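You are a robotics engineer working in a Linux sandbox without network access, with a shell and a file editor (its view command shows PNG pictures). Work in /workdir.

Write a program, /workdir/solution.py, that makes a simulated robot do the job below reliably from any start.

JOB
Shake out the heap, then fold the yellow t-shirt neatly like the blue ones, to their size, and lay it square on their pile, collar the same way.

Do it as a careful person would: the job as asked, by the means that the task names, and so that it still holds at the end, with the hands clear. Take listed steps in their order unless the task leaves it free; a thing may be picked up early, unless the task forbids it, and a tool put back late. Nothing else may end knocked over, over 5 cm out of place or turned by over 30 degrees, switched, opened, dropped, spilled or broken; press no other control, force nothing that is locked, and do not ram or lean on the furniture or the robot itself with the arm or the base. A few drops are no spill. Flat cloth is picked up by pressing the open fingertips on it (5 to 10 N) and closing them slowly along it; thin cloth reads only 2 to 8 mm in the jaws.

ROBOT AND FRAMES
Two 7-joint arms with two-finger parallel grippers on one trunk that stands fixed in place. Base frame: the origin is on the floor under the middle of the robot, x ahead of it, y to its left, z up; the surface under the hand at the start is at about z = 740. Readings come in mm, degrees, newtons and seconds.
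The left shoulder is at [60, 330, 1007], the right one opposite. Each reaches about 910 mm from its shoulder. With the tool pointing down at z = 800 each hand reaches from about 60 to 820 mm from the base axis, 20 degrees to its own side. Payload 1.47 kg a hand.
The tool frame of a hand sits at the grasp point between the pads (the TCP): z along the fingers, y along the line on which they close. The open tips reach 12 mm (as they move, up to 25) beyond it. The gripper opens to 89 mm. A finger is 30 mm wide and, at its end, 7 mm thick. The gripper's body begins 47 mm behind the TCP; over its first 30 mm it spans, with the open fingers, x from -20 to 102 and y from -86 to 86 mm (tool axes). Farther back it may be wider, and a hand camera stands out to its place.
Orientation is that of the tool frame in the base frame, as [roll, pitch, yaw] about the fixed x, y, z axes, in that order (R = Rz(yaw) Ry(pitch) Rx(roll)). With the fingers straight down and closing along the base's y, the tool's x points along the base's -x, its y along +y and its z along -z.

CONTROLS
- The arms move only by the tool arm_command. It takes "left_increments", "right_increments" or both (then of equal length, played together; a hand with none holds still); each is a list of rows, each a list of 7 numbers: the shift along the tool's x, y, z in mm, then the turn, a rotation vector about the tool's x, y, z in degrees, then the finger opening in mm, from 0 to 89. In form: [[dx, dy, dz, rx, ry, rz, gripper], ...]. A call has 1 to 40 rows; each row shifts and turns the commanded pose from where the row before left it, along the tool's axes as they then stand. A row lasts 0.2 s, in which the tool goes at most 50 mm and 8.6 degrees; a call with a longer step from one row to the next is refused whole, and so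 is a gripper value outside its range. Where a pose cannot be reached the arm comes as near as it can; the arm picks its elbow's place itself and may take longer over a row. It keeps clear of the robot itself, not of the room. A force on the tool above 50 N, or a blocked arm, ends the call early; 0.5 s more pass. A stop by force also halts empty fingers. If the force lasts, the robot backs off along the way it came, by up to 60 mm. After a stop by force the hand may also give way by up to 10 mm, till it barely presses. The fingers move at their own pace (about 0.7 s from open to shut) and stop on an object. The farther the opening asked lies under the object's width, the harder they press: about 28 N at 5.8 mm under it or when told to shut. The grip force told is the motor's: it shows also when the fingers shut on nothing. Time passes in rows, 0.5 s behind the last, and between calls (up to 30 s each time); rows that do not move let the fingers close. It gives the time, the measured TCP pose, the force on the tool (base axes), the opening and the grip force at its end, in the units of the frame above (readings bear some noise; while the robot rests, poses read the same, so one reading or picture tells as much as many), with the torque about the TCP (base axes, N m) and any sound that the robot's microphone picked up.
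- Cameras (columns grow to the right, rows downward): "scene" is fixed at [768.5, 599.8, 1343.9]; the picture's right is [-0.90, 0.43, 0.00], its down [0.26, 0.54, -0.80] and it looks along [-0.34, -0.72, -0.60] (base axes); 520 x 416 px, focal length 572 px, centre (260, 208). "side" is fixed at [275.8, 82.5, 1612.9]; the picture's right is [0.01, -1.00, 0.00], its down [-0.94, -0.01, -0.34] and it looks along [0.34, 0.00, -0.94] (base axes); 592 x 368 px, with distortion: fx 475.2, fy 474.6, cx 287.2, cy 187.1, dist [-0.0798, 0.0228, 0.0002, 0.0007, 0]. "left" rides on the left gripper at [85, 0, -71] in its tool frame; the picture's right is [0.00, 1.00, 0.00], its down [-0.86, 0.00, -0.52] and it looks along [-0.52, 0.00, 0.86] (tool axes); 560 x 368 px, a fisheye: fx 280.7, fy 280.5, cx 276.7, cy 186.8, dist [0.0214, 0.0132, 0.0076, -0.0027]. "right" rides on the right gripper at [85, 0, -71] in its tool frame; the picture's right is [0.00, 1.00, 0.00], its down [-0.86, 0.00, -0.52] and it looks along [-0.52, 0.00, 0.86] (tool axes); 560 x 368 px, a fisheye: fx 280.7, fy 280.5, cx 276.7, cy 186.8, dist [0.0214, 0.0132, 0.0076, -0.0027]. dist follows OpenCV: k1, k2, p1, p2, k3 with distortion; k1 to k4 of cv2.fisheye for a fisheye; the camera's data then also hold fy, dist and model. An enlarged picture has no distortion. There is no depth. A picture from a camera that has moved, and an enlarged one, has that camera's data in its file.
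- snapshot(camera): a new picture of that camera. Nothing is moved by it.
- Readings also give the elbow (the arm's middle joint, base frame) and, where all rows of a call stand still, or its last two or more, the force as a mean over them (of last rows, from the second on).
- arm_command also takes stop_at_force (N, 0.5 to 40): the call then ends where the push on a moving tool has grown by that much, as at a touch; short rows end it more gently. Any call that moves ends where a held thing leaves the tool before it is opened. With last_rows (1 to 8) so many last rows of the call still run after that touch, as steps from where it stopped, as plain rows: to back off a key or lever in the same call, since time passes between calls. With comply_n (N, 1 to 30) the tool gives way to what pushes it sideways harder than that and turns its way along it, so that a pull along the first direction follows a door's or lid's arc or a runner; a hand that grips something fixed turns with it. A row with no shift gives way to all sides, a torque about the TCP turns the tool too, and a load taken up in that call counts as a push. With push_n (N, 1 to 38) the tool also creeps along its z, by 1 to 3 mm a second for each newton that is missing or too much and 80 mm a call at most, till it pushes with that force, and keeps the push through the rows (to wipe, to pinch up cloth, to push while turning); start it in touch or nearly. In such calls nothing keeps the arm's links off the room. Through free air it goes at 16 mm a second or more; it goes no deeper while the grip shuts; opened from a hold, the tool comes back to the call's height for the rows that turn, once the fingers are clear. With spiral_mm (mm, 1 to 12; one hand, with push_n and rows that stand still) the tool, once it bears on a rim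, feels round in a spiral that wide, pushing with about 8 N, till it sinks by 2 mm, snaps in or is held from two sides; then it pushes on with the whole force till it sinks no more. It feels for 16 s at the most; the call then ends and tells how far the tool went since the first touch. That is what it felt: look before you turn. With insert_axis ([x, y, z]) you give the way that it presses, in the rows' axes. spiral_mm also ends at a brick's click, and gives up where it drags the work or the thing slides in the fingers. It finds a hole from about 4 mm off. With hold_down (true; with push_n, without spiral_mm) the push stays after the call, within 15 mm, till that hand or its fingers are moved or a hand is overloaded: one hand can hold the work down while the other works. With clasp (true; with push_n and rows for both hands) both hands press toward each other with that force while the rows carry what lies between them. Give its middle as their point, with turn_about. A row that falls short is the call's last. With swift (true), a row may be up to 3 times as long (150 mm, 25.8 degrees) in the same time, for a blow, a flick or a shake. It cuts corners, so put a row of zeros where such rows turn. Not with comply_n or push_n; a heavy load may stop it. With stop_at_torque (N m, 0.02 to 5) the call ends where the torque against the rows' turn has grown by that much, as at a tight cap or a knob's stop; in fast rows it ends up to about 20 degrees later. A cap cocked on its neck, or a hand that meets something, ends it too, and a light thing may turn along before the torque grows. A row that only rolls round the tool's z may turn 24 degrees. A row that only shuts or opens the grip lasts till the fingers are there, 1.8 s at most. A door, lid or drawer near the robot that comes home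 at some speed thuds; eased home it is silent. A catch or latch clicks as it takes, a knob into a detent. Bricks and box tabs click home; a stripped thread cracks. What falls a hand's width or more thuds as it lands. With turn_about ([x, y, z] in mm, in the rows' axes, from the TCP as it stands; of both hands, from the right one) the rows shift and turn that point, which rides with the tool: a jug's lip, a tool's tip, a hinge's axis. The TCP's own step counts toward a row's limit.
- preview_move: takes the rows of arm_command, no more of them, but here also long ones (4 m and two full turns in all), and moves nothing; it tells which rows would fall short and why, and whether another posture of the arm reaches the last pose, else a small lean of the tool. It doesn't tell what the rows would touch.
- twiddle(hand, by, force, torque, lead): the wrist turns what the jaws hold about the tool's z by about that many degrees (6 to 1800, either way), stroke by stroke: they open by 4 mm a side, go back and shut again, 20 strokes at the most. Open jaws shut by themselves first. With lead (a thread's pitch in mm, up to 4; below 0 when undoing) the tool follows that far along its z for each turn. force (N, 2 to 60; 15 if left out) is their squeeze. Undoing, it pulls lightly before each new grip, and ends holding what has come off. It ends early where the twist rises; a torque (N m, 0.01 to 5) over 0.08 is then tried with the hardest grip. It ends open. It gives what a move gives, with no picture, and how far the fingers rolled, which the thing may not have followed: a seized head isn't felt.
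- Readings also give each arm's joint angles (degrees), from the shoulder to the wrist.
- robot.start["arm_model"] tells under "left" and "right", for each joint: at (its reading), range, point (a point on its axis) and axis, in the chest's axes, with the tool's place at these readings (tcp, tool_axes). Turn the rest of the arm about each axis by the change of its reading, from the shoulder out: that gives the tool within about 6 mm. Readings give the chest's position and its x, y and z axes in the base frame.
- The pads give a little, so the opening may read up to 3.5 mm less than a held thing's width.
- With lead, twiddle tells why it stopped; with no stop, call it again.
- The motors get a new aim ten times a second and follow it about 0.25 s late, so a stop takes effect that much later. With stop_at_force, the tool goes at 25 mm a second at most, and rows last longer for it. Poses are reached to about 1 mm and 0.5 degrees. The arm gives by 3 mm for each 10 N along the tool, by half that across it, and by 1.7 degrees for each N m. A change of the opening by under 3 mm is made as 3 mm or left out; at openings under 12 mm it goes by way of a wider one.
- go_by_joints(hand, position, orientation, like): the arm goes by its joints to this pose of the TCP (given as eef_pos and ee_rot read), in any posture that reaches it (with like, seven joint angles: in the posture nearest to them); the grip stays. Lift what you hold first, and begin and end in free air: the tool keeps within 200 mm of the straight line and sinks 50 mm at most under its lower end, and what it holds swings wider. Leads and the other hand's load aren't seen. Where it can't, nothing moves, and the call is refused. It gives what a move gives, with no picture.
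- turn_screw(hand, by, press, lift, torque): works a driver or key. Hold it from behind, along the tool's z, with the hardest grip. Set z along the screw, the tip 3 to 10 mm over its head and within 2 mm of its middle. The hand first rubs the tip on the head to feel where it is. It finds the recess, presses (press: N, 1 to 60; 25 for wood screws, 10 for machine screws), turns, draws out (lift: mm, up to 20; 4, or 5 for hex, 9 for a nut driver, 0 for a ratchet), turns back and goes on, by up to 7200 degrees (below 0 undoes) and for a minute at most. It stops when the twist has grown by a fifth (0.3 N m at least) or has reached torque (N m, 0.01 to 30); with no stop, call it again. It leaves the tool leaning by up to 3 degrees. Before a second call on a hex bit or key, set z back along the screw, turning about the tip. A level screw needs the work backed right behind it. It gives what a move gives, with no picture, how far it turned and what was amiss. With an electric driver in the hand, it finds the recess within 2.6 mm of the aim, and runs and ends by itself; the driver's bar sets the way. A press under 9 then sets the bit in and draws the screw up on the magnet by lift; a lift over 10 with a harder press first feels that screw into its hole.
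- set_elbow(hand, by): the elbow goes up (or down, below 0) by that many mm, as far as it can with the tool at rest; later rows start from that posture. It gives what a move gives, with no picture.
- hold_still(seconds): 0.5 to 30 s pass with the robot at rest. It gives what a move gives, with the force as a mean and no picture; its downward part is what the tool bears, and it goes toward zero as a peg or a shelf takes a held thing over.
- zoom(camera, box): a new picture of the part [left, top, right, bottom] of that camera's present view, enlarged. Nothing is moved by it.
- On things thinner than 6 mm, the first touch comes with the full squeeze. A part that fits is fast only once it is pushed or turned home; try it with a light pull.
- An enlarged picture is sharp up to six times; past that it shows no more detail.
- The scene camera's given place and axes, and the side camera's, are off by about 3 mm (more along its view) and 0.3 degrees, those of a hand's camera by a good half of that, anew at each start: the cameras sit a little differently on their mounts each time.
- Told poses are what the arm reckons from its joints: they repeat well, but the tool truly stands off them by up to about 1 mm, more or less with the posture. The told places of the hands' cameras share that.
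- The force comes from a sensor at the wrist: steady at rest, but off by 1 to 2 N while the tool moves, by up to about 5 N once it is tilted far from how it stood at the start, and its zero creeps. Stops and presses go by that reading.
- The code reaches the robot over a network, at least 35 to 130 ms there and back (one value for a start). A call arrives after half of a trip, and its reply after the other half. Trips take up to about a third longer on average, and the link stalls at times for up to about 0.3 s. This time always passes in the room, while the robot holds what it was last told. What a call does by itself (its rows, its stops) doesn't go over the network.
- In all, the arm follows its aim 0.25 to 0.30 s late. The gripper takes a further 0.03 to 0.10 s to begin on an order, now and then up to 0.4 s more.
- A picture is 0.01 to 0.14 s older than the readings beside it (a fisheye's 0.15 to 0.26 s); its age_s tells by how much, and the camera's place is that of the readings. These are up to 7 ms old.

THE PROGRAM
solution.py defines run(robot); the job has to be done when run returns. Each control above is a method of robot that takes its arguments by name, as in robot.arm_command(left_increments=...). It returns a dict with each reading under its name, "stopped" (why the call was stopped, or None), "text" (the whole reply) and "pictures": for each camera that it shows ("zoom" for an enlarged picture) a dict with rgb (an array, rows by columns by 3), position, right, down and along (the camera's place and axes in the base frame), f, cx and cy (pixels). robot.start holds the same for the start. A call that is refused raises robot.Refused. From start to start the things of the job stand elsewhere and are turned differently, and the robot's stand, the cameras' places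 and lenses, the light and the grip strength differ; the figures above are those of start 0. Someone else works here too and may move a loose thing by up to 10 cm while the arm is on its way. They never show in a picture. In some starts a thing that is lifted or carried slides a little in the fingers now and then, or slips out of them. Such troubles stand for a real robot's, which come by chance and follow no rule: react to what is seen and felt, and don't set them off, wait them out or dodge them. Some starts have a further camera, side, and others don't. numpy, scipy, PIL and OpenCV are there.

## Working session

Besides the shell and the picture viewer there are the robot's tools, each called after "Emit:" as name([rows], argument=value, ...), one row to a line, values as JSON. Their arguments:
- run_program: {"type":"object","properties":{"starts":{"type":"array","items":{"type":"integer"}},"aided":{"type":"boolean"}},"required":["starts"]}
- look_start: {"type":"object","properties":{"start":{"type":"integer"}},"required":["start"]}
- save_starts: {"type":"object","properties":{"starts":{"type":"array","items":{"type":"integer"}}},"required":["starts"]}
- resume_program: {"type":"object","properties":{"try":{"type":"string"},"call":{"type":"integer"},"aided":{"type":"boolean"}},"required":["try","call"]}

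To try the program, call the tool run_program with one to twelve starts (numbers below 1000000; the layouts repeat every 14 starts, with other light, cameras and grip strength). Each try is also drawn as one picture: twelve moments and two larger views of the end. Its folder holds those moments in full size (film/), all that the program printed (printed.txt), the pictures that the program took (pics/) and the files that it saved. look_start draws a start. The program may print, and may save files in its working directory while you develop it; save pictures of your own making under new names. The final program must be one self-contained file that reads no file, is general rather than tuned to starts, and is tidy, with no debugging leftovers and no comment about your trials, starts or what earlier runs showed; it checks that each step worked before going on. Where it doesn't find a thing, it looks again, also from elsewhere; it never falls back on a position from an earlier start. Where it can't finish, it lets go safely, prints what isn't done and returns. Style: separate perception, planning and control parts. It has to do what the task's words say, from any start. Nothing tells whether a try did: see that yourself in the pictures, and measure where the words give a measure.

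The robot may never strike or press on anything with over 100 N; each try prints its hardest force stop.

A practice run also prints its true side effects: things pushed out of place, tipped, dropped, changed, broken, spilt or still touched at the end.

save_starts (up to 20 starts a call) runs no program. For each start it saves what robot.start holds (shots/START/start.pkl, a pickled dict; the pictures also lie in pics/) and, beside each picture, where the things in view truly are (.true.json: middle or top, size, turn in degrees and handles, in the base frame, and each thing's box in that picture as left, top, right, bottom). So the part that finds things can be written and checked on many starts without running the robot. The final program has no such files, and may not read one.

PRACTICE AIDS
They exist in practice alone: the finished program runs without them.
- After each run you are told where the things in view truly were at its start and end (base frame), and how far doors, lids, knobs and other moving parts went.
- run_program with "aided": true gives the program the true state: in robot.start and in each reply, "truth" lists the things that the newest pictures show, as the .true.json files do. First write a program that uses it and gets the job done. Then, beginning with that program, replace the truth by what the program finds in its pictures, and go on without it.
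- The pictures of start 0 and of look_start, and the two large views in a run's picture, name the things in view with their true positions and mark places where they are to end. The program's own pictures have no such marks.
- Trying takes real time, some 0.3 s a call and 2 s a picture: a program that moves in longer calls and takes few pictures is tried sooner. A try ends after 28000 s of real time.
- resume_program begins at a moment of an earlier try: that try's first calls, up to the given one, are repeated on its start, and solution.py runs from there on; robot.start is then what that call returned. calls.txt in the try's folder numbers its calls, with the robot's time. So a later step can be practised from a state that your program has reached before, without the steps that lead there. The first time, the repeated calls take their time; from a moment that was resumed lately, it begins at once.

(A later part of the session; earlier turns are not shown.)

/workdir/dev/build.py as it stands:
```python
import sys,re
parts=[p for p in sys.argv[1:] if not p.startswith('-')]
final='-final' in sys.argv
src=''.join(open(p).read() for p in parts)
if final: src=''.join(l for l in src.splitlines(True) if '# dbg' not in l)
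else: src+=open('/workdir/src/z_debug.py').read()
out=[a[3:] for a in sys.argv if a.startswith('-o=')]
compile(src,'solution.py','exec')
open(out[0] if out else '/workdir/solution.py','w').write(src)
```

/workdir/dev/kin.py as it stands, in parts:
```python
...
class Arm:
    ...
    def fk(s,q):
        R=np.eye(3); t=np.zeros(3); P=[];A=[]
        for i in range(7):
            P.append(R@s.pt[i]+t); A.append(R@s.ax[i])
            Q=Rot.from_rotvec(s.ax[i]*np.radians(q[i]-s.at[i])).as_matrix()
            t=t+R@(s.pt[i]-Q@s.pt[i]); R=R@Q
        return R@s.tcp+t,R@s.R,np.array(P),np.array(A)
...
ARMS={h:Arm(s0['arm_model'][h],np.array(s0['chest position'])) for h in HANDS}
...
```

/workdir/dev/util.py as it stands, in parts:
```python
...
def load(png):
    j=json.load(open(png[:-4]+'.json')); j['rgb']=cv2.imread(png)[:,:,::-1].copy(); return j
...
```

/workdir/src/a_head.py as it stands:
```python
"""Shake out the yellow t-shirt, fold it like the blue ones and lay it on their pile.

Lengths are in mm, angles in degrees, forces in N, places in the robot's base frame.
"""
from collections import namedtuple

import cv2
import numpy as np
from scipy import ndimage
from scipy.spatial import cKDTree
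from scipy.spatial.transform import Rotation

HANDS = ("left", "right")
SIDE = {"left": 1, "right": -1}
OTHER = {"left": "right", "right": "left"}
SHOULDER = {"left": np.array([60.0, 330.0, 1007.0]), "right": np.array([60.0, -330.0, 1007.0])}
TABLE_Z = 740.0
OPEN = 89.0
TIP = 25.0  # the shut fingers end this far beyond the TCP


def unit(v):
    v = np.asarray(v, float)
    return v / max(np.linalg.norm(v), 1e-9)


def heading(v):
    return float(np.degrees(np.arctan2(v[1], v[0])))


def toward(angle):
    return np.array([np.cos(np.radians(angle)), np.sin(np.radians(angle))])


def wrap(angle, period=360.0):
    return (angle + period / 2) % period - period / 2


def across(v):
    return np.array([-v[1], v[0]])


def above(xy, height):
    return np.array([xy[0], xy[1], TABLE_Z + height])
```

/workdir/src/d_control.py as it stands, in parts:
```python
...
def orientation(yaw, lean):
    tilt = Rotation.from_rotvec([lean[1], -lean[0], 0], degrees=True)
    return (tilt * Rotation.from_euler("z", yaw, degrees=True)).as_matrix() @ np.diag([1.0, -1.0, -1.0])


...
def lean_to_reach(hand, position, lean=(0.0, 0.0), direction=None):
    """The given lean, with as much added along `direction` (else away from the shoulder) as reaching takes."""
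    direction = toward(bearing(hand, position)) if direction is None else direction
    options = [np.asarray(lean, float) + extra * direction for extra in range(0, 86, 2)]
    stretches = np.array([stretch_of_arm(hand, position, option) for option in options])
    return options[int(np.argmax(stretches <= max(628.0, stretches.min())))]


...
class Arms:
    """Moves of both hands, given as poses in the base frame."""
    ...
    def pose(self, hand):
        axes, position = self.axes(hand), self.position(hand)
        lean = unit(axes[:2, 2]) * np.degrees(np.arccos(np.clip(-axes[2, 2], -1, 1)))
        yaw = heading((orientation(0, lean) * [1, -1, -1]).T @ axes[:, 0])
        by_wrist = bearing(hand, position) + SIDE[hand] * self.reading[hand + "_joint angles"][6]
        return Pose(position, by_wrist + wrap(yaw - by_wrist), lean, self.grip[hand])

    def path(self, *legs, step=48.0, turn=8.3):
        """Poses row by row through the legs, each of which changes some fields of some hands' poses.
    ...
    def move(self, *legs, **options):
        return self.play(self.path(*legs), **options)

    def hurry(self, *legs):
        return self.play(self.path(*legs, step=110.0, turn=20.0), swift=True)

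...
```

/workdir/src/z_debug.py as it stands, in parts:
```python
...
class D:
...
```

View /workdir/start0/pics/000_scene.png

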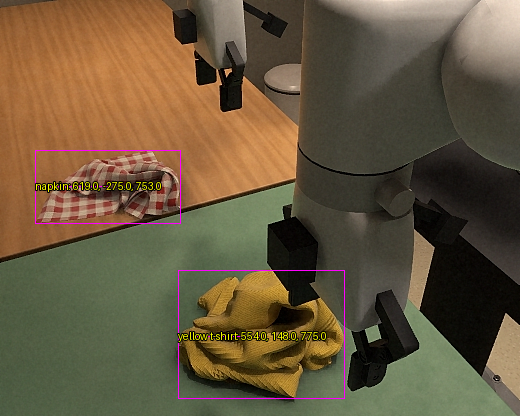

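```bash
cd /workdir && cat runs/005_start0/log.txt | cut -c1-260; ls runs/005_start0 runs/005_start0/pics; cat dev/crop.py dev/mont.py
```

```text
   2.4     2s   mv 8 {swift:True} L [540,289,1201] y -70 l [6,-16] g 89 F [-0.1,0.5,-0.1] R [540,-90,1200] y 70 l [6,16] g 89 F [0.3,0.4,-0.2]  [[562,192,741],[582,142,742],[564,33,741],[497,188,741]] [554,119,796] 0.18
   3.9     7s   mv 3 {swift:True} L [329,479,1120] y -40 l [0,0] g 89 F [0.1,-0.3,-0.3] R [540,-91,1200] y 70 l [6,16] g 89 F [0.7,-0.3,-0.6]  [[562,192,741],[582,142,742],[564,33,741],[497,188,741]] [554,119,796] 0.18
   6.2    10s   mv 4 {swift:True} L [329,480,1119] y -40 l [0,0] g 89 F [0,-0.1,0.1] R [564,55,896] y 57 l [0,0] g 64 F [0.3,0.1,0.1]  [[562,192,741],[582,142,742],[564,33,741],[497,188,741]] [554,119,796] 0.18
   8.2    21s   mv 3  L [329,480,1119] y -40 l [0,0] g 89 F [-0.1,-0.2,0.1] R [563,55,771] y 57 l [0,0] g 64 F [0.2,-0.2,0.1]  [[562,192,741],[582,142,742],[564,33,741],[497,188,741]] [556,105,771] 0.19
  14.9   122s   mv 3 {push_n:7} L [329,480,1119] y -40 l [0,0] g 89 F [-0.1,-0.2,-0.1] R [564,57,768] y 57 l [0,1] g 6.8 F [-0.4,0.7,6.5]  [[562,192,741],[584,141,742],[553,37,741],[495,187,741]] [566,97,770] 0.18
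  14.9   122s   tx 
  19.3   184s   mv 15  L [329,480,1119] y -40 l [0,0] g 89 F [-0.1,0,-0.2] R [453,322,1243] y 70 l [25,42] g 6.8 F [0.4,0.5,-0.7] ERR 7.75  [[514,342,849],[447,284,1004],[461,324,1209],[424,404,884]] [430,334,1126] 0.1
  19.3   184s hanging 6.8
  23.5   242s   mv 14  L [329,480,1119] y -40 l [0,0] g 89 F [0.1,-0.3,-0.2] R [429,-220,850] y 70 l [0,0] g 6.4 F [0.1,0.3,0]  [[494,149,750],[447,-36,741],[422,-241,822],[387,150,741]] [382,-99,743] 0.35
  25.1   262s   mv 4 {swift:True} L [440,250,1121] y -80 l [2,-15] g 89 F [-0.2,0.2,-0.2] R [429,-219,850] y 70 l [0,0] g 6.4 F [0.1,0.4,-0.4]  [[494,149,750],[447,-36,741],[422,-241,822],[387,150,741]] [382,-99,743] 0.36
  26.5   283s   mv 3 {swift:True} L [374,142,855] y -57 l [0,0] g 64 F [-0.5,-0.4,0.5] R [429,-220,850] y 70 l [0,0] g 6.4 F [0.1,0.1,-0.2]  [[494,149,750],[447,-36,741],[422,-241,822],[387,150,741]] [382,-99,743] 0.36
  27.5   297s   mv 2  L [375,144,773] y -57 l [0,0] g 64 F [0.1,-0.5,-0.2] R [429,-219,850] y 70 l [0,0] g 6.4 F [0.3,0.1,-0.1]  [[494,149,750],[447,-36,741],[422,-241,822],[387,150,741]] [382,-99,742] 0.36
  32.5   371s   mv 3 {push_n:7} L [376,143,767] y -57 l [0,-1] g 4.8 F [-0.3,-0.5,7.5] ERR 6.48 R [429,-219,850] y 70 l [0,0] g 6.4 F [0.2,0.1,-0.4]  [[494,149,750],[447,-36,741],[422,-240,822],[381,138,741]] [372,-89,750] 0.34
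  32.5   371s   tx 
  33.9   392s   mv 1  L [376,143,767] y -57 l [0,-1] g 4.8 F [-0.3,-0.4,7.5] R [429,-219,850] y 70 l [0,0] g 88 F [0.1,-0.1,0]  [[495,150,751],[447,-36,741],[425,-271,744],[381,138,741]] [367,-86,742] 0.37
  35.4   410s   mv 4 {swift:True} L [376,143,767] y -57 l [0,0] g 4.8 F [-1.3,0.7,7.2] R [331,-481,1120] y 40 l [0,0] g 88 F [0.1,0,-0.3]  [[495,150,751],[447,-36,741],[425,-271,744],[381,138,740]] [367,-86,742] 0.37
  39.7   448s   mv 17  L [449,-219,1247] y -70 l [20,-28] g 4.4 F [-0.3,1.2,-0.4] R [331,-480,1120] y 40 l [0,0] g 88 F [0,0,0]  [[417,-192,986],[519,-274,825],[438,-300,818],[461,-234,1220]] [445,-214,1025] 0.13
  39.7   448s hanging 4.4
  43.3   481s   mv 14  L [429,322,852] y -70 l [0,0] g 4.4 F [0,-0.5,-0.3] R [332,-480,1120] y 40 l [0,0] g 88 F [0.2,0.2,0]  [[409,127,742],[524,-71,742],[426,-98,750],[431,323,819]] [420,112,761] 0.4
  44.9   498s   mv 5 {swift:True} L [429,322,852] y -70 l [0,0] g 4.4 F [0,-0.3,-0.1] R [440,-149,1120] y 80 l [3,14] g 88 F [0.1,0.3,-0.7]  [[409,127,741],[524,-71,742],[426,-98,750],[431,323,819]] [420,112,761] 0.4
  47.0   520s   mv 3 {swift:True} L [429,322,852] y -70 l [0,0] g 4.4 F [0,-0.2,-0.3] R [432,-72,856] y 92 l [0,0] g 64 F [0.2,-0.1,-0.2]  [[409,127,741],[524,-71,742],[426,-98,750],[431,322,819]] [420,112,761] 0.4
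  48.1   533s   mv 2  L [429,322,852] y -70 l [0,0] g 4.4 F [-0.1,-0.2,-0.4] R [431,-73,773] y 92 l [0,0] g 64 F [0.2,0.3,-0.1]  [[409,127,741],[524,-71,742],[426,-98,750],[431,323,819]] [420,112,761] 0.4
  54.9   635s   mv 3 {push_n:7} L [429,322,852] y -70 l [0,0] g 4.4 F [-0.2,-0.2,-0.3] R [434,-72,767] y 92 l [0,0] g 4.8 F [0.9,-0.6,6.5] ERR 6.04  [[409,127,741],[524,-71,742],[432,-96,753],[431,322,819]] [420,112,760] 0.38
  54.9   635s   tx 
  54.9   635s yaws {left:-70 right:92} span 402
  57.1   664s   mv 8  L [501,237,1120] y -70 l [0,0] g 4.4 F [-0.3,0,-0.6] R [498,-136,1115] y 92 l [0,0] g 4.4 F [0,0.3,-0.7] ERR 5.61  [[489,228,823],[531,-64,785],[497,-160,1100],[502,238,1087]] [502,51,965] 0.21
  57.9   670s   mv 1  L [500,260,1120] y -71 l [0,0] g 4.4 F [0.3,-0.7,-0.3] R [500,-162,1120] y 92 l [0,0] g 4.4 F [-0.1,0.4,-0.5]  [[500,227,822],[496,-70,795],[499,-186,1106],[502,261,1086]] [497,47,992] 0.15
  58.7   678s   mv 1  L [499,285,1120] y -71 l [0,0] g 4.8 F [-0.2,-4.3,-0.1] R [499,-185,1121] y 92 l [0,0] g 4.4 F [0.2,3.6,-0.2]  [[514,224,830],[500,-68,812],[498,-209,1106],[501,286,1086]] [487,49,1024] 0.13
  58.7   678s stretched 472 3.8
  61.9   710s   mv 5 {swift:True} L [500,279,1121] y -70 l [0,0] g 4.4 F [0,-0.7,0.4] R [500,-177,1122] y 92 l [0,0] g 4.4 F [0.4,2.4,0.8]  [[425,226,842],[393,-62,840],[499,-201,1108],[501,280,1087]] [473,51,1019] 0.31
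  63.7   728s   mv 6  L [740,276,1122] y -71 l [18,-1] g 4.4 F [-0.3,-1.1,0.6] R [741,-180,1119] y 92 l [21,4] g 4.4 F [-0.1,1.8,0.5]  [[786,230,833],[782,-67,808],[745,-203,1103],[751,276,1090]] [738,49,1015] 0.18
  67.0   755s   mv 12  L [349,276,777] y -70 l [15,0] g 4.4 F [0,-1.1,-0.1] R [350,-176,777] y 92 l [15,0] g 4.4 F [0.4,2.1,0]  [[634,228,755],[646,-79,750],[353,-200,762],[360,278,745]] [425,51,743] 0.7
  68.9   766s   mv 4  L [334,276,868] y -70 l [1,0] g 50 F [-0.4,0.2,-0.1] R [334,-177,867] y 92 l [0,0] g 50 F [-0.2,0.4,-0.2]  [[636,230,754],[638,-80,750],[339,-172,741],[372,291,742]] [427,61,742] 0.73
  70.9   769s   mv 5 {swift:True} L [542,240,1199] y -70 l [6,-16] g 89 F [-0.4,-0.1,-0.1] R [543,-138,1198] y 70 l [5,16] g 88 F [-0.1,0.1,-0.5]  [[636,230,754],[638,-80,750],[339,-172,741],[372,291,742]] [427,61,742] 0.73
  73.0   776s   mv 5 {swift:True} L [359,279,855] y -67 l [0,0] g 64 F [-0.4,0.4,-0.1] R [596,185,857] y 39 l [16,12] g 64 F [0.8,0.5,1.7]  [[636,230,754],[638,-80,750],[339,-172,741],[372,291,742]] [427,61,742] 0.73
  74.7   782s   mv 2  L [361,280,773] y -67 l [0,0] g 64 F [-0.1,-0.2,-0.2] R [615,204,772] y 39 l [16,13] g 64 F [0,0.2,-0.4]  [[636,230,754],[638,-80,750],[339,-172,741],[372,291,742]] [427,61,742] 0.73
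  81.7   843s   mv 3 {push_n:7} L [362,279,767] y -67 l [0,0] g 4.8 F [0,-0.7,5.6] ERR 6.61 R [619,208,770] y 39 l [16,13] g 4.8 F [-0.3,-0.4,7.7] ERR 6.26  [[641,234,754],[645,-63,750],[337,-169,741],[360,285,740]] [429,65,742] 0.68
  81.7   843s   tx 
  81.7   843s yaws {left:-142 right:-36} span 267
  85.6   881s   mv 14  L [500,168,1157] y -141 l [0,0] g 4.8 F [0,-0.1,-0.4] R [500,-67,1155] y -36 l [0,0] g 4.8 F [-0.3,-0.1,-0.5] ERR 5.29  [[526,-79,1129],[460,-104,882],[396,85,741],[506,172,1129]] [507,125,930] 0.17
  87.2   892s   mv 1  L [500,193,1160] y -142 l [0,0] g 4.8 F [0,-1.4,-0.5] R [500,-94,1160] y -36 l [0,0] g 4.8 F [0,1.5,-0.3]  [[527,-105,1135],[474,-130,885],[423,86,741],[507,197,1132]] [513,173,934] 0.14
  88.1   900s   mv 1  L [500,204,1160] y -142 l [0,0] g 4.8 F [-0.4,-5.3,-0.7] R [499,-103,1159] y -35 l [0,0] g 5.3 F [0.1,5,-0.8]  [[525,-114,1133],[444,-135,885],[439,82,742],[506,208,1131]] [515,178,934] 0.13
  88.1   900s stretched 312 5.15
  91.1   931s   mv 5 {swift:True} L [500,194,1160] y -142 l [0,0] g 4.8 F [0.6,-0.9,-0.1] R [501,-93,1158] y -36 l [0,0] g 4.8 F [0.6,1.7,-1.5]  [[527,-105,1133],[517,-141,888],[344,109,747],[507,198,1133]] [495,167,931] 0.21
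  93.8   955s   mv 9  L [829,191,1250] y -142 l [55,-10] g 4.8 F [0,1.1,-0.5] R [830,-92,1253] y -36 l [59,18] g 4.8 F [-0.3,0.6,0]  [[866,-99,1260],[899,-101,974],[839,100,799],[856,191,1239]] [871,144,1012] 0.12
  97.7   983s   mv 16  L [352,190,777] y -141 l [15,0] g 4.4 F [0.2,-0.3,0] R [351,-92,778] y -35 l [15,0] g 4.8 F [0.3,0.5,0.5]  [[383,-102,760],[548,-185,742],[746,99,748],[366,194,752]] [541,170,762] 0.74
 100.3   994s   mv 4  L [337,190,866] y -141 l [0,0] g 50 F [0.1,-0.1,-0.2] R [336,-91,868] y -35 l [0,0] g 50 F [0.3,0.3,-0.1]  [[375,-105,761],[548,-185,742],[746,99,748],[294,178,743]] [541,172,762] 0.76
 102.3   997s   mv 7 {swift:True} L [541,240,1200] y -70 l [6,-16] g 89 F [0.2,0.1,-0.3] R [540,-140,1200] y 70 l [6,16] g 89 F [0,-0.1,-0.2]  [[374,-105,761],[548,-185,742],[746,99,748],[294,178,743]] [541,172,762] 0.76
runs/005_start0:
calls.txt
d01_heap.jpg
d02_tail.jpg
d03_tail.jpg
d04_diagonal.jpg
d05_side.jpg
film
film.png
log.txt
pics
printed.txt
solution.py

runs/005_start0/pics:
000_left.json
000_left.png
000_right.json
000_right.png
000_scene.json
000_scene.png
000_side.json
000_side.png
002_left.json
002_left.png
003_right.json
003_right.png
014_left.json
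014_left.png
026_right.json
026_right.png
037_scene.json
037_scene.png
042_left.json
042_left.png
043_right.json
043_right.png
056_scene.json
056_scene.png
061_left.json
061_left.png
062_right.json
062_right.png
063_zoom.json
063_zoom.png
import sys,cv2,numpy as np
# crop debug charts (x 200..1000, y -480..800, 2 mm/px, flipped) to the work area
out,cols,sc=sys.argv[1],int(sys.argv[2]),float(sys.argv[3]); ims=[]
for f in sys.argv[4:]:
    im=cv2.imread(f)
    if im.shape[:2]==(400,640): im=im[55:370,190:590]
    im=cv2.resize(im,(int(400*sc),int(315*sc)),interpolation=cv2.INTER_CUBIC if sc>1 else cv2.INTER_AREA)
    cv2.putText(im,'/'.join(f.split('/')[-2:]).replace('start','s')[:-4],(3,12),0,0.42,(255,255,255),1); ims.append(im)
while len(ims)%cols: ims.append(ims[0]*0)
cv2.imwrite(out,np.vstack([np.hstack(ims[i:i+cols]) for i in range(0,len(ims),cols)]),[cv2.IMWRITE_JPEG_QUALITY,90])
import sys,cv2,numpy as np,os
def mont(files,out,cols=3,W=560,H=420):
    ims=[]
    for f in files:
        im=cv2.imread(f) if isinstance(f,str) else f
        h,w=im.shape[:2]; sc=min(W/w,H/h)
        im=cv2.resize(im,None,fx=sc,fy=sc,interpolation=cv2.INTER_AREA if sc<1 else cv2.INTER_CUBIC)
        o=np.zeros((H,W,3),np.uint8); o[:im.shape[0],:im.shape[1]]=im[:H,:W]
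        if isinstance(f,str): cv2.putText(o,'/'.join(f.split('/')[-3::2])[-36:],(5,15),0,0.45,(255,255,255),1)
        ims.append(o)
    while len(ims)%cols: ims.append(np.zeros((H,W,3),np.uint8))
    cv2.imwrite(out,np.vstack([np.hstack(ims[i:i+cols]) for i in range(0,len(ims),cols)]),[cv2.IMWRITE_JPEG_QUALITY,90])
if __name__=='__main__':
    a=sys.argv
    mont(a[5:],a[1],int(a[2]),int(a[3]),int(a[4]))
```

```bash
cd /workdir && python dev/crop.py tmp/m.png 4 1.0 runs/005_start{0,1,2,3,4,5,10}/d04* runs/005_start6/d04* ; cat shots/0/pics/000_scene.true.json | head -120
```

```text
{"time_s": 0.0, "things": [{"name": "yellow t-shirt", "centre": [554.0, 148.0, 775.0], "corners": [[451.0, 158.0, 747.0], [561.0, 29.0, 751.0], [661.0, 120.0, 742.0], [556.0, 242.0, 747.0]], "top_z": 857.0, "own_corners": [[562.0, 192.0, 741.0], [582.0, 142.0, 742.0], [564.0, 33.0, 741.0], [497.0, 188.0, 741.0]], "lies_open": 0.18, "neck": [554.0, 119.0, 796.0], "box": [178, 270, 344, 398]}, {"name": "napkin", "centre": [619.0, -275.0, 753.0], "corners": [[544.0, -397.0, 741.0], [685.0, -387.0, 741.0], [789.0, -252.0, 741.0], [555.0, -185.0, 741.0]], "top_z": 790.0, "own_corners": [[577.0, -242.0, 741.0], [625.0, -181.0, 743.0], [789.0, -252.0, 741.0], [544.0, -397.0, 741.0]], "lies_open": 0.41, "box": [35, 150, 180, 223]}, {"name": "folded blue t-shirt", "centre": [651.0, 537.0, 779.0], "size": [189.0, 229.0, 21.0], "yaw": -70.0, "tilt": 0, "foot_top_z": [769.0, 790.0]}, {"name": "folded blue t-shirt", "centre": [660.0, 546.0, 758.0], "size": [189.0, 229.0, 21.0], "yaw": -72.0, "tilt": 0, "foot_top_z": [746.0, 770.0]}, {"name": "white laundry board", "centre": [655.0, 543.0, 744.0], "size": [240.0, 280.0, 8.0], "yaw": -71.0, "tilt": 0, "foot_top_z": [740.0, 748.0]}]}
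```

View /workdir/tmp/m.png

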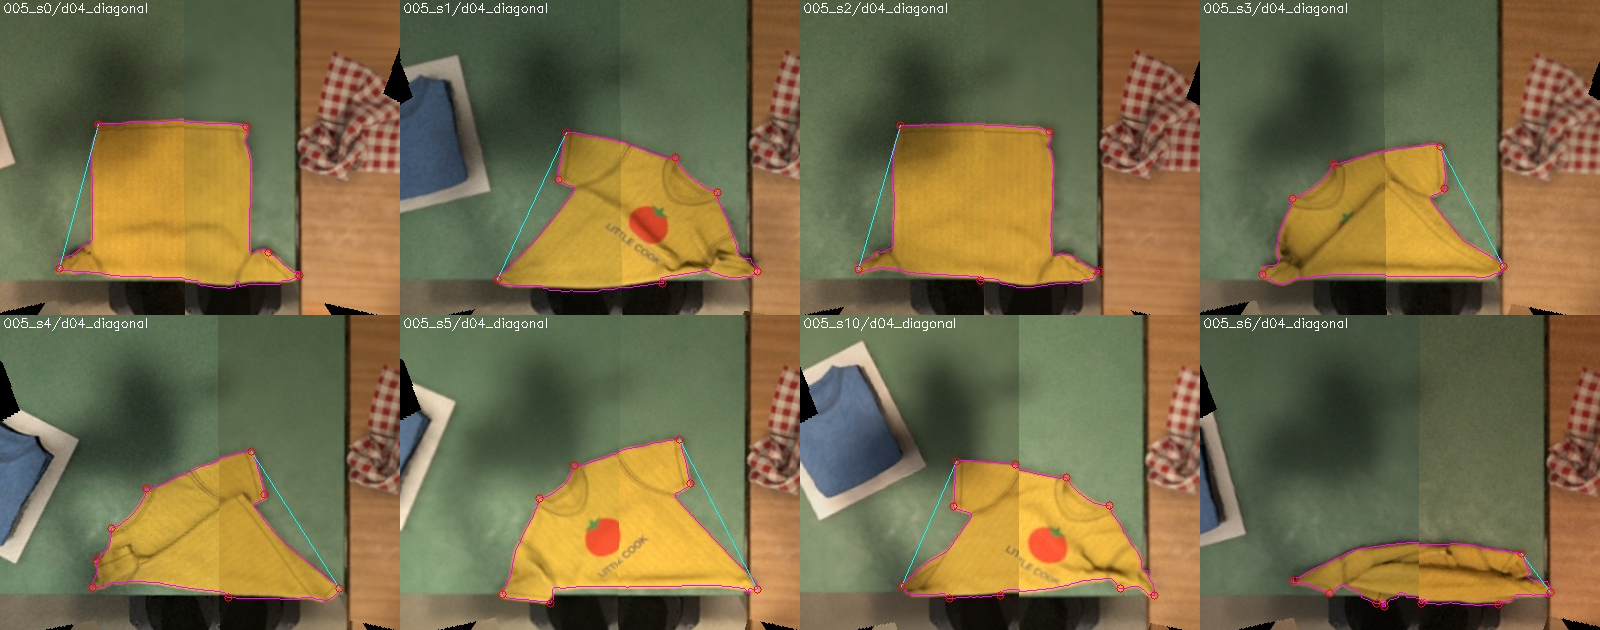

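```bash
cd /workdir && python - <<'E'
import json
for n in range(14):
    import glob
    seen={}
    for f in glob.glob(f'shots/{n}/pics/*.true.json'):
        for t in json.load(open(f))['things']:
            seen.setdefault((t['name'],round(t['centre'][2]/10)),t)
    print(n,[(k[0][:12],[int(v) for v in t['centre']],t.get('yaw'),t.get('size') if 'blue' in k[0] else '') for k,t in sorted(seen.items()) if 'napkin' not in k[0]])
E
ls shots/*/pics | head -40
```

```text
0 [('folded blue ', [660, 546, 758], -72.0, [189.0, 229.0, 21.0]), ('folded blue ', [651, 537, 779], -70.0, [189.0, 229.0, 21.0]), ('white laundr', [655, 543, 744], -71.0, ''), ('yellow t-shi', [554, 148, 775], None, '')]
1 [('folded blue ', [620, 395, 758], -78.0, [189.0, 229.0, 21.0]), ('folded blue ', [610, 383, 779], -75.0, [189.0, 229.0, 21.0]), ('white laundr', [614, 388, 744], -76.0, ''), ('yellow t-shi', [558, 44, 772], None, '')]
2 [('yellow t-shi', [555, 148, 775], None, '')]
3 [('folded blue ', [600, 582, 758], -80.0, [189.0, 229.0, 21.0]), ('folded blue ', [589, 570, 779], -78.0, [189.0, 229.0, 21.0]), ('white laundr', [594, 575, 744], -79.0, ''), ('yellow t-shi', [555, 148, 775], None, '')]
4 [('folded blue ', [571, 434, 758], -118.0, [189.0, 229.0, 21.0]), ('folded blue ', [562, 430, 779], -116.0, [189.0, 229.0, 21.0]), ('white laundr', [569, 431, 744], -117.0, ''), ('yellow t-shi', [552, 26, 772], None, '')]
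5 [('folded blue ', [633, 472, 758], -115.0, [189.0, 229.0, 21.0]), ('folded blue ', [624, 468, 779], -112.0, [189.0, 229.0, 21.0]), ('white laundr', [630, 470, 744], -113.0, ''), ('yellow t-shi', [558, 44, 772], None, '')]
6 [('folded blue ', [559, 483, 758], -76.0, [189.0, 229.0, 21.0]), ('folded blue ', [550, 471, 779], -73.0, [189.0, 229.0, 21.0]), ('white laundr', [554, 477, 744], -75.0, ''), ('yellow t-shi', [552, 26, 772], None, '')]
7 [('folded blue ', [580, 458, 758], -77.0, [189.0, 229.0, 21.0]), ('folded blue ', [570, 446, 779], -74.0, [189.0, 229.0, 21.0]), ('white laundr', [574, 452, 744], -75.0, ''), ('yellow t-shi', [552, 26, 772], None, '')]
8 [('folded blue ', [548, 568, 779], -95.0, [189.0, 229.0, 21.0]), ('yellow t-shi', [555, 148, 775], None, '')]
9 [('folded blue ', [611, 565, 758], -80.0, [189.0, 229.0, 21.0]), ('folded blue ', [600, 553, 779], -77.0, [189.0, 229.0, 21.0]), ('white laundr', [605, 559, 744], -78.0, ''), ('yellow t-shi', [555, 148, 775], None, '')]
10 [('folded blue ', [655, 333, 758], -64.0, [189.0, 229.0, 21.0]), ('folded blue ', [649, 329, 779], -62.0, [189.0, 229.0, 21.0]), ('white laundr', [651, 335, 744], -63.0, ''), ('yellow t-shi', [558, 44, 772], None, '')]
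11 [('folded blue ', [640, 490, 758], -82.0, [189.0, 229.0, 21.0]), ('folded blue ', [629, 478, 779], -79.0, [189.0, 229.0, 21.0]), ('white laundr', [633, 483, 744], -81.0, ''), ('yellow t-shi', [555, 148, 775], None, '')]
12 [('folded blue ', [592, 499, 758], -82.0, [189.0, 229.0, 21.0]), ('folded blue ', [581, 487, 779], -79.0, [189.0, 229.0, 21.0]), ('white laundr', [586, 493, 744], -81.0, ''), ('yellow t-shi', [554, 148, 775], None, '')]
13 [('folded blue ', [617, 388, 758], -87.0, [189.0, 229.0, 21.0]), ('folded blue ', [605, 380, 779], -85.0, [189.0, 229.0, 21.0]), ('white laundr', [609, 385, 744], -86.0, ''), ('yellow t-shi', [558, 44, 772], None, '')]
shots/0/pics:
000_left.json
000_left.png
000_left.true.json
000_right.json
000_right.png
000_right.true.json
000_scene.json
000_scene.png
000_scene.true.json
000_side.json
000_side.png
000_side.true.json

shots/1/pics:
000_left.json
000_left.png
000_left.true.json
000_right.json
000_right.png
000_right.true.json
000_scene.json
000_scene.png
000_scene.true.json
000_side.json
000_side.png
000_side.true.json

shots/10/pics:
000_left.json
000_left.png
000_left.true.json
000_right.json
000_right.png
000_right.true.json
000_scene.json
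000_scene.png
000_scene.true.json
000_side.json
000_side.png
```

```bash
cd /workdir && python - <<'E'
import pickle,numpy as np
for n in range(14):
    s=pickle.load(open(f'shots/{n}/start.pkl','rb'))
    print(n,s['left_eef_pos'],s['right_eef_pos'],list(s['pictures']),np.round(s['pictures']['scene']['position']))
print(s['arm_model']['left']['range']); print(s['arm_model']['right']['range']); print(list(s))
E
head -30 runs/005_start0/calls.txt | cut -c1-200; grep -h "push_n" runs/005_start*/log.txt | cut -c1-190 | head -50
```

```text
0 [577.6, 334.5, 977.0] [489.5, -141.7, 972.7] ['scene', 'right', 'left', 'side'] [ 768.  600. 1344.]
1 [418.1, 198.2, 1035.1] [427.3, -177.0, 1019.0] ['scene', 'right', 'left', 'side'] [ 671.  470. 1385.]
2 [393.4, 244.0, 1056.5] [383.5, -79.3, 1074.3] ['scene', 'right', 'left', 'side'] [ 783.  593. 1278.]
3 [446.4, 289.3, 1035.1] [380.1, -95.4, 1070.1] ['scene', 'right', 'left', 'side'] [ 769.  485. 1450.]
4 [429.8, 170.6, 1075.0] [429.2, -175.6, 1015.2] ['scene', 'right', 'left', 'side'] [ 836. -438. 1313.]
5 [436.9, 153.1, 992.8] [498.3, -222.7, 982.7] ['scene', 'right', 'left', 'side'] [ 720.  352. 1402.]
6 [443.9, 131.2, 999.4] [594.5, -291.2, 1005.4] ['scene', 'right', 'left', 'side'] [ 924.  321. 1300.]
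7 [416.5, 202.5, 1081.9] [423.8, -187.4, 1015.8] ['scene', 'right', 'left', 'side'] [ 807.  306. 1479.]
8 [425.0, 254.9, 1067.5] [448.9, -111.8, 981.2] ['scene', 'right', 'left', 'side'] [ 672.  507. 1425.]
9 [436.4, 308.0, 1056.0] [442.3, -136.6, 1022.1] ['scene', 'right', 'left', 'side'] [ 697.  613. 1354.]
10 [441.8, 137.6, 1061.2] [434.9, -158.5, 993.8] ['scene', 'right', 'left', 'side'] [ 623.  351. 1457.]
11 [478.4, 268.0, 1025.1] [386.0, -66.8, 1078.1] ['scene', 'right', 'left', 'side'] [ 678.  474. 1482.]
12 [447.5, 291.9, 974.4] [435.3, -158.6, 1035.7] ['scene', 'right', 'left', 'side'] [ 113.  372. 1446.]
13 [428.4, 175.8, 1037.4] [432.0, -237.9, 1052.1] ['scene', 'right', 'left', 'side'] [ 808. -416. 1408.]
[[-175.0, 175.0], [-116.0, 118.0], [-175.0, 175.0], [-3.0, 181.0], [-175.0, 175.0], [-95.0, 178.0], [-175.0, 175.0]]
[[-175.0, 175.0], [-116.0, 118.0], [-175.0, 175.0], [-3.0, 181.0], [-175.0, 175.0], [-95.0, 178.0], [-175.0, 175.0]]
['stopped', 'text', 't', 'left_eef_pos', 'left_ee_rot', 'left_wrist_force', 'left_wrist_torque', 'left_finger_gap', 'left_finger_force', 'left_joint angles', 'left_elbow', 'right_eef_pos', 'right_ee_rot', 'right_wrist_force', 'right_wrist_torque', 'right_finger_gap', 'right_finger_force', 'right_joint angles', 'right_elbow', 'chest position', 'chest axes', 'pictures', 'arm_model']
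1 2.4 s arm_command
2 2.4 s snapshot
3 2.5 s snapshot
4 3.9 s arm_command
5 6.2 s arm_command
6 8.2 s arm_command
7 14.9 s arm_command
8 19.3 s arm_command
9 23.5 s arm_command
10 25.1 s arm_command
11 25.1 s snapshot
12 26.5 s arm_command
13 27.5 s arm_command
14 32.5 s arm_command
15 33.9 s arm_command
16 35.4 s arm_command
17 39.7 s arm_command
18 43.3 s arm_command
19 44.9 s arm_command
20 44.9 s snapshot
21 47.0 s arm_command
22 48.1 s arm_command
23 54.9 s arm_command
24 57.1 s arm_command
25 57.9 s arm_command
26 58.7 s arm_command
27 61.9 s arm_command
28 63.7 s arm_command
29 63.7 s snapshot
30 67.0 s arm_command
  14.9   122s   mv 3 {push_n:7} L [329,480,1119] y -40 l [0,0] g 89 F [-0.1,-0.2,-0.1] R [564,57,768] y 57 l [0,1] g 6.8 F [-0.4,0.7,6.5]  [[562,192,741],[584,141,742],[553,37,741],[495,187,
  32.5   371s   mv 3 {push_n:7} L [376,143,767] y -57 l [0,-1] g 4.8 F [-0.3,-0.5,7.5] ERR 6.48 R [429,-219,850] y 70 l [0,0] g 6.4 F [0.2,0.1,-0.4]  [[494,149,750],[447,-36,741],[422,-240,8
  54.9   635s   mv 3 {push_n:7} L [429,322,852] y -70 l [0,0] g 4.4 F [-0.2,-0.2,-0.3] R [434,-72,767] y 92 l [0,0] g 4.8 F [0.9,-0.6,6.5] ERR 6.04  [[409,127,741],[524,-71,742],[432,-96,753
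  81.7   843s   mv 3 {push_n:7} L [362,279,767] y -67 l [0,0] g 4.8 F [0,-0.7,5.6] ERR 6.61 R [619,208,770] y 39 l [16,13] g 4.8 F [-0.3,-0.4,7.7] ERR 6.26  [[641,234,754],[645,-63,750],[337
   9.7    48s   mv 3 {push_n:7} L [330,480,1120] y -40 l [0,0] g 89 F [0,0.1,0.2] R [608,-46,767] y 91 l [0,0] g 4 F [-1.8,0,7]  [[479,38,741],[557,40,741],[608,-50,755],[503,121,741]] [648,
  28.8   293s   mv 3 {push_n:7} L [433,141,766] y -88 l [0,0] g 4.8 F [1,-0.1,7] ERR 6.72 R [428,-289,849] y 70 l [0,0] g 4 F [-0.2,0.5,-0.1]  [[424,171,744],[349,-4,760],[426,-293,837],[424
  51.4   506s   mv 3 {push_n:7} L [430,248,848] y -70 l [0,0] g 4.5 F [-0.1,-0.5,0.2] R [560,-174,767] y -41 l [0,0] g 3.5 F [-0.1,1,6.9] ERR 6.63  [[413,275,825],[396,63,741],[567,-181,759]
  72.8   692s   mv 3 {push_n:7} L [334,202,819] y -77 l [0,0] g 0 F [-0.2,-0.1,0.3] ERR 8.3 R [604,45,871] y 38 l [1,2] g 0 F [-0.3,0,0] ERR 9.21  [[332,231,743],[465,10,742],[354,-283,769],
  13.9   133s   mv 3 {push_n:7} L [332,479,1120] y -40 l [0,0] g 89 F [0,-0.2,-0.2] R [608,-38,770] y 92 l [0,0] g 6.6 F [-1,0,6.5]  [[479,39,741],[555,43,741],[607,-45,756],[503,121,741]] [
  33.1   371s   mv 3 {push_n:7} L [543,122,767] y -104 l [0,0] g 5.2 F [-1.3,0.5,6.2] ERR 6.53 R [430,-288,849] y 70 l [0,0] g 4.9 F [-0.1,0.5,0.1]  [[545,151,742],[347,-16,742],[427,-295,83
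  51.5   573s   mv 3 {push_n:7} L [432,249,850] y -70 l [0,0] g 4.9 F [0.1,-0.3,0.1] R [521,-184,767] y 72 l [0,0] g 4.9 F [0.4,0.1,7.6] ERR 5.46  [[417,275,826],[395,35,741],[514,-206,754],
  79.1   784s   mv 3 {push_n:7} L [352,193,767] y -82 l [0,-1] g 4.9 F [0.1,0.7,7.8] ERR 6.37 R [580,95,767] y 45 l [0,1] g 3.1 F [-0.5,0.8,6.9]  [[355,221,755],[506,0,742],[338,-292,750],[5
  16.7   120s   mv 3 {push_n:7} L [329,479,1121] y -40 l [0,0] g 89 F [0.2,0.2,0.2] R [568,52,767] y 59 l [0,1] g 6.8 F [-0.8,1.4,6] ERR 6.05  [[562,192,741],[583,141,742],[562,39,741],[497,
  36.2   359s   mv 3 {push_n:7} L [379,140,766] y -64 l [1,-1] g 8 F [1.1,-0.2,6.7] ERR 6.67 R [431,-219,849] y 70 l [0,0] g 6.8 F [-0.3,0.1,-0.1]  [[496,143,743],[443,-23,742],[428,-233,821
  57.5   587s   mv 3 {push_n:7} L [430,320,849] y -70 l [0,0] g 7.6 F [0.1,0.1,-0.3] R [423,-73,767] y 89 l [1,1] g 3.6 F [-1,0,7.4] ERR 6.91  [[417,143,741],[518,-38,742],[422,-94,750],[425
  87.4   843s   mv 3 {push_n:7} L [360,282,765] y -65 l [0,0] g 7.2 F [-3.3,1.5,9.8] ERR 8.23 R [620,203,770] y 37 l [15,11] g 4 F [0,-0.6,6.7] ERR 10.1  [[645,223,755],[629,-75,754],[340,-1
  10.0    52s   mv 3 {push_n:7} L [331,480,1119] y -40 l [0,0] g 89 F [0,0,0.3] R [563,51,768] y 56 l [0,1] g 4.8 F [-1.6,-0.3,8.1]  [[562,192,741],[583,140,742],[555,39,741],[497,188,741]] 
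  25.6   277s   mv 3 {push_n:7} L [375,137,766] y -71 l [1,0] g 4.8 F [0.8,-0.7,6.1] ERR 7.53 R [434,-219,850] y 70 l [0,0] g 4.8 F [0.3,0.1,-0.3]  [[519,128,743],[411,-38,742],[430,-233,824
  47.8   530s   mv 3 {push_n:7} L [430,320,850] y -70 l [0,0] g 4.8 F [-0.2,-0.4,0] R [460,-77,767] y 108 l [1,0] g 4.8 F [-1.1,-0.1,8.7] ERR 7.07  [[449,157,741],[471,-96,752],[406,-64,761]
  73.9   781s   mv 3 {push_n:7} L [581,-50,767] y -41 l [0,0] g 4 F [-1,0.9,7.4] ERR 7.39 R [359,-164,767] y 88 l [1,0] g 4.8 F [1.6,0.6,6.5] ERR 7.78  [[533,40,754],[358,-179,740],[599,-65,
  15.6   130s   mv 3 {push_n:7} L [509,111,769] y -90 l [1,0] g 6.3 F [1.7,-0.5,6] R [332,-480,1120] y 40 l [0,0] g 89 F [0,0.4,-0.2]  [[631,32,741],[555,28,741],[510,120,756],[607,-51,741]]
  34.5   346s   mv 3 {push_n:7} L [429,250,850] y -70 l [0,0] g 4.8 F [0.1,0,-0.2] R [375,-155,767] y 76 l [0,0] g 4.4 F [-0.3,0.5,5.7] ERR 6.31  [[373,-188,747],[553,-28,767],[427,258,837],
  53.3   539s   mv 3 {push_n:7} L [377,134,768] y -42 l [0,0] g 7.6 F [-0.9,-0.3,7.8] ERR 6.32 R [432,-286,845] y 70 l [1,1] g 4 F [0.4,0.5,-0.3]  [[427,-318,825],[532,-111,742],[405,124,748
  80.9   768s   mv 3 {push_n:7} L [598,-76,767] y -29 l [0,0] g 4.8 F [-0.6,0.4,6.9] ERR 7.26 R [344,-238,767] y 90 l [0,0] g 4.8 F [-0.7,-0.8,7.3] ERR 6.24  [[341,-268,751],[535,-73,757],[4
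   9.4    52s   mv 3 {push_n:7} L [502,119,769] y -62 l [0,0] g 7.5 F [-1.3,-0.4,6.9] R [330,-481,1120] y 40 l [0,0] g 89 F [-0.1,0.2,-0.1]  [[479,41,741],[551,49,741],[607,-54,741],[504,120
  27.8   314s   mv 3 {push_n:7} L [430,249,849] y -70 l [0,0] g 7.2 F [0,0,-0.1] R [408,-123,767] y 69 l [0,0] g 3.2 F [-1.3,-0.2,7.2] ERR 6.24  [[444,31,743],[402,-137,754],[436,-84,741],[4
  48.6   489s   mv 3 {push_n:7} L [432,167,767] y -67 l [0,0] g 4.3 F [-1.4,0.3,7.2] ERR 7.01 R [429,-288,847] y 70 l [0,1] g 3.2 F [0.3,0.3,-0.6]  [[407,-132,744],[424,-302,834],[471,-79,74
  78.5   741s   mv 3 {push_n:7} L [620,-129,768] y -34 l [5,-4] g 4.3 F [0.3,-0.4,6.6] R [355,-277,766] y 57 l [0,0] g 5.2 F [-0.6,-0.8,6.4] ERR 7.21  [[518,-70,742],[343,-295,756],[637,-139
  12.1    66s   mv 3 {push_n:7} L [507,113,768] y -91 l [1,-1] g 4.3 F [1.1,-1.1,7.8] ERR 5.23 R [330,-480,1120] y 40 l [0,0] g 89 F [0,-0.1,0.1]  [[631,32,741],[553,28,741],[507,120,744],[6
  28.5   274s   mv 3 {push_n:7} L [426,250,850] y -70 l [0,0] g 4.3 F [0,-0.2,-0.3] R [499,-182,767] y 99 l [1,0] g 4.9 F [-0.5,0.3,8] ERR 6.22  [[506,-212,750],[538,-28,758],[424,256,825],[
  50.1   510s   mv 3 {push_n:7} L [438,140,767] y -81 l [0,0] g 4.9 F [-2,0.4,7.8] ERR 6.82 R [430,-288,847] y 70 l [0,0] g 4.3 F [-0.1,0.1,-0.3]  [[417,-317,829],[504,-146,771],[437,153,746
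  76.1   740s   mv 3 {push_n:7} L [414,-156,808] y -40 l [0,-4] g 0 F [0,0.9,0.1] ERR 5.85 R [363,-290,810] y 62 l [-2,5] g 0 F [-0.1,-0.7,0.1] ERR 8.53  [[348,-289,743],[438,-82,772],[368,2
```

```bash
cd /workdir && grep -n -A12 " 6[5-9]\.[0-9] " runs/005_start1/log.txt | cut -c1-330 | head -16; python - <<'E'
import sys; sys.path.insert(0,'dev')
import kin, numpy as np
a=kin.ARMS['left']; t,R,P,A=a.fk(np.zeros(7)); print(t.round(),R.round(2),P.round(),A.round(2),sep='\n')
E
```

```text
33:  65.1   671s   mv 4  L [336,233,866] y -87 l [0,0] g 50 F [0.1,-0.6,0.1] R [335,-274,866] y -58 l [0,0] g 50 F [0,0.2,0]  [[332,231,743],[465,10,742],[354,-283,769],[625,81,748]] [531,-167,742] 0.66
34:  67.5   681s   mv 9 {swift:True} L [541,169,1199] y -70 l [6,-16] g 89 F [0,-0.2,0.5] R [542,-212,1200] y 70 l [6,16] g 89 F [-0.3,-0.1,0.4]  [[332,231,743],[465,10,742],[354,-283,769],[625,81,748]] [531,-167,742] 0.66
35-  70.0   689s   mv 5 {swift:True} L [335,202,855] y -77 l [0,0] g 64 F [-0.1,-0.3,0.4] R [602,45,890] y 39 l [1,2] g 64 F [-0.6,0.2,0.3] ERR 45  [[332,231,743],[465,10,742],[354,-283,769],[625,81,748]] [531,-167,742] 0.66
36-  70.8   690s   mv 3  L [334,202,827] y -77 l [0,0] g 64 F [-0.1,-0.4,0.1] ERR 54 R [603,45,880] y 38 l [1,2] g 64 F [0.1,0.5,-0.1] ERR 111  [[332,231,743],[465,10,742],[354,-283,769],[625,81,748]] [531,-167,742] 0.66
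37-  72.8   692s   mv 3 {push_n:7} L [334,202,819] y -77 l [0,0] g 0 F [-0.2,-0.1,0.3] ERR 8.3 R [604,45,871] y 38 l [1,2] g 0 F [-0.3,0,0] ERR 9.21  [[332,231,743],[465,10,742],[354,-283,769],[625,81,748]] [531,-167,742] 0.66
38-  72.8   692s   tx 
39-  72.8   692s yaws {left:-137 right:-22} span 316
40-  73.6   694s   mv 12  L [334,203,866] y -77 l [0,0] g 0 F [-0.1,-0.2,0.6] ERR 347 R [603,44,886] y 38 l [1,2] g 0 F [0.1,0.1,-0.1] ERR 358  [[332,231,743],[465,10,742],[354,-283,769],[625,81,748]] [531,-167,742] 0.66
41-  73.6   694s stretched 286 0
42-  76.7   698s   mv 7 {swift:True} L [501,121,1159] y -137 l [0,0] g 0 F [-0.2,-0.7,0.6] R [498,-161,1162] y -22 l [0,0] g 0 F [-0.7,0.9,0.4]  [[332,231,743],[465,10,742],[354,-283,769],[625,81,748]] [531,-167,742] 0.66
43-  80.0   703s   mv 9  L [830,121,1249] y -137 l [58,-16] g 0 F [0.1,-0.1,0.6] R [831,-165,1249] y -22 l [55,12] g 0 F [-0.6,-0.5,-0.1]  [[332,231,743],[465,10,742],[354,-283,769],[625,81,748]] [531,-167,742] 0.66
44-  83.9   714s   mv 16  L [351,120,777] y -137 l [15,0] g 0 F [0.4,-0.2,0.3] R [350,-162,779] y -22 l [15,0] g 0 F [-0.5,-0.2,0]  [[332,231,743],[465,10,742],[352,-280,770],[625,81,748]] [531,-167,742] 0.67
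45-  86.4   729s   mv 4  L [336,121,867] y -137 l [0,0] g 50 F [0,-0.4,0.5] R [336,-162,869] y -22 l [0,0] g 50 F [-0.2,0.2,-0.1]  [[323,225,745],[463,6,742],[309,-292,744],[618,78,750]] [532,-170,742] 0.69
46-  88.4   732s   mv 7 {swift:True} L [540,172,1199] y -69 l [6,-16] g 89 F [0,0,0.4] R [540,-210,1200] y 70 l [6,16] g 89 F [-0.4,0,0]  [[323,225,745],[463,6,742],[309,-292,744],[618,78,750]] [532,-170,742] 0.69
[ -41.  330. 1889.]
[[-1. -0.  0.]
 [ 0. -1.  0.]
 [ 0.  0.  1.]]
[[  60.  330. 1007.]
 [  60.  330. 1007.]
 [  60.  330. 1300.]
 [ 112.  330. 1300.]
 [  35.  330. 1643.]
 [  35.  330. 1643.]
 [ -41.  330. 1740.]]
[[ 0.  0. -1.]
 [-0.  1.  0.]
 [-0.  0. -1.]
 [ 0.  1.  0.]
 [-0.  0. -1.]
 [ 0.  1.  0.]
 [-0. -0. -1.]]
```

```bash
cd /workdir && cat > dev/e4.py <<'E'

def run(robot):
    arms = Arms(robot)
    D.arms = arms
    def show(tag):
        r = arms.reading
        print(tag, [k for k in r if not k.startswith(("left_", "right_"))], r["stopped"])
        print("\n".join(l for l in r["text"].split("\n") if "wrist_" not in l and "finger" not in l and "chest" not in l))
    legs = {}
    for hand in HANDS:
        lean = 17 * toward(-70 * SIDE[hand])
        position = np.array([540, -20 + 190 * SIDE[hand], 1200.0])
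        legs[hand] = dict(position=position, yaw=-70.0 * SIDE[hand], lean=lean_to_reach(hand, position, lean), grip=OPEN)
    arms.hurry(legs, {"rows": 1})
    def preview(*legs):
        rows = arms.path(*legs, step=110, turn=20)
        inc = {}
        for hand, poses in rows.items():
            axes = [orientation(pose.yaw, pose.lean) for pose in poses]
            inc[hand + "_increments"] = [[*map(float, axes[i].T @ (poses[i + 1].position - poses[i].position)), *map(float, Rotation.from_matrix(axes[i].T @ axes[i + 1]).as_rotvec(degrees=True)), float(poses[i + 1].grip)] for i in range(len(poses) - 1)]
        t = time.time()
        r = robot.preview_move(**inc)
        print("PREVIEW", round(time.time() - t, 1), {k: v for k, v in r.items() if not k.startswith(("left_", "right_"))})
    preview({"left": dict(position=[335, 202, 900], yaw=-77.), "right": dict(position=[615, 80, 900], yaw=39.)})
    preview({"left": dict(position=[500, -20, 900], yaw=90.), "right": dict(position=[500, -60, 900], yaw=-90.)})
    preview({"left": dict(position=[950, 200, 900], yaw=0., lean=(0, 0))})
    arms.hurry({"left": dict(position=[335, 202, 920], yaw=-77.), "right": dict(position=[615, 80, 920], yaw=39.)})
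    show("a")
    arms.hurry(legs)
    arms.hurry({"left": dict(position=[500, 150, 950], yaw=90.), "right": dict(position=[500, -150, 950], yaw=-90.)})
    arms.move({"left": dict(position=[500, 40, 950]), "right": dict(position=[500, -40, 950]), "step": 10})
    show("b")
E
python dev/build.py src/a_head.py src/b_camera.py src/d_control.py dev/e4.py
```

```text
(no output)
```

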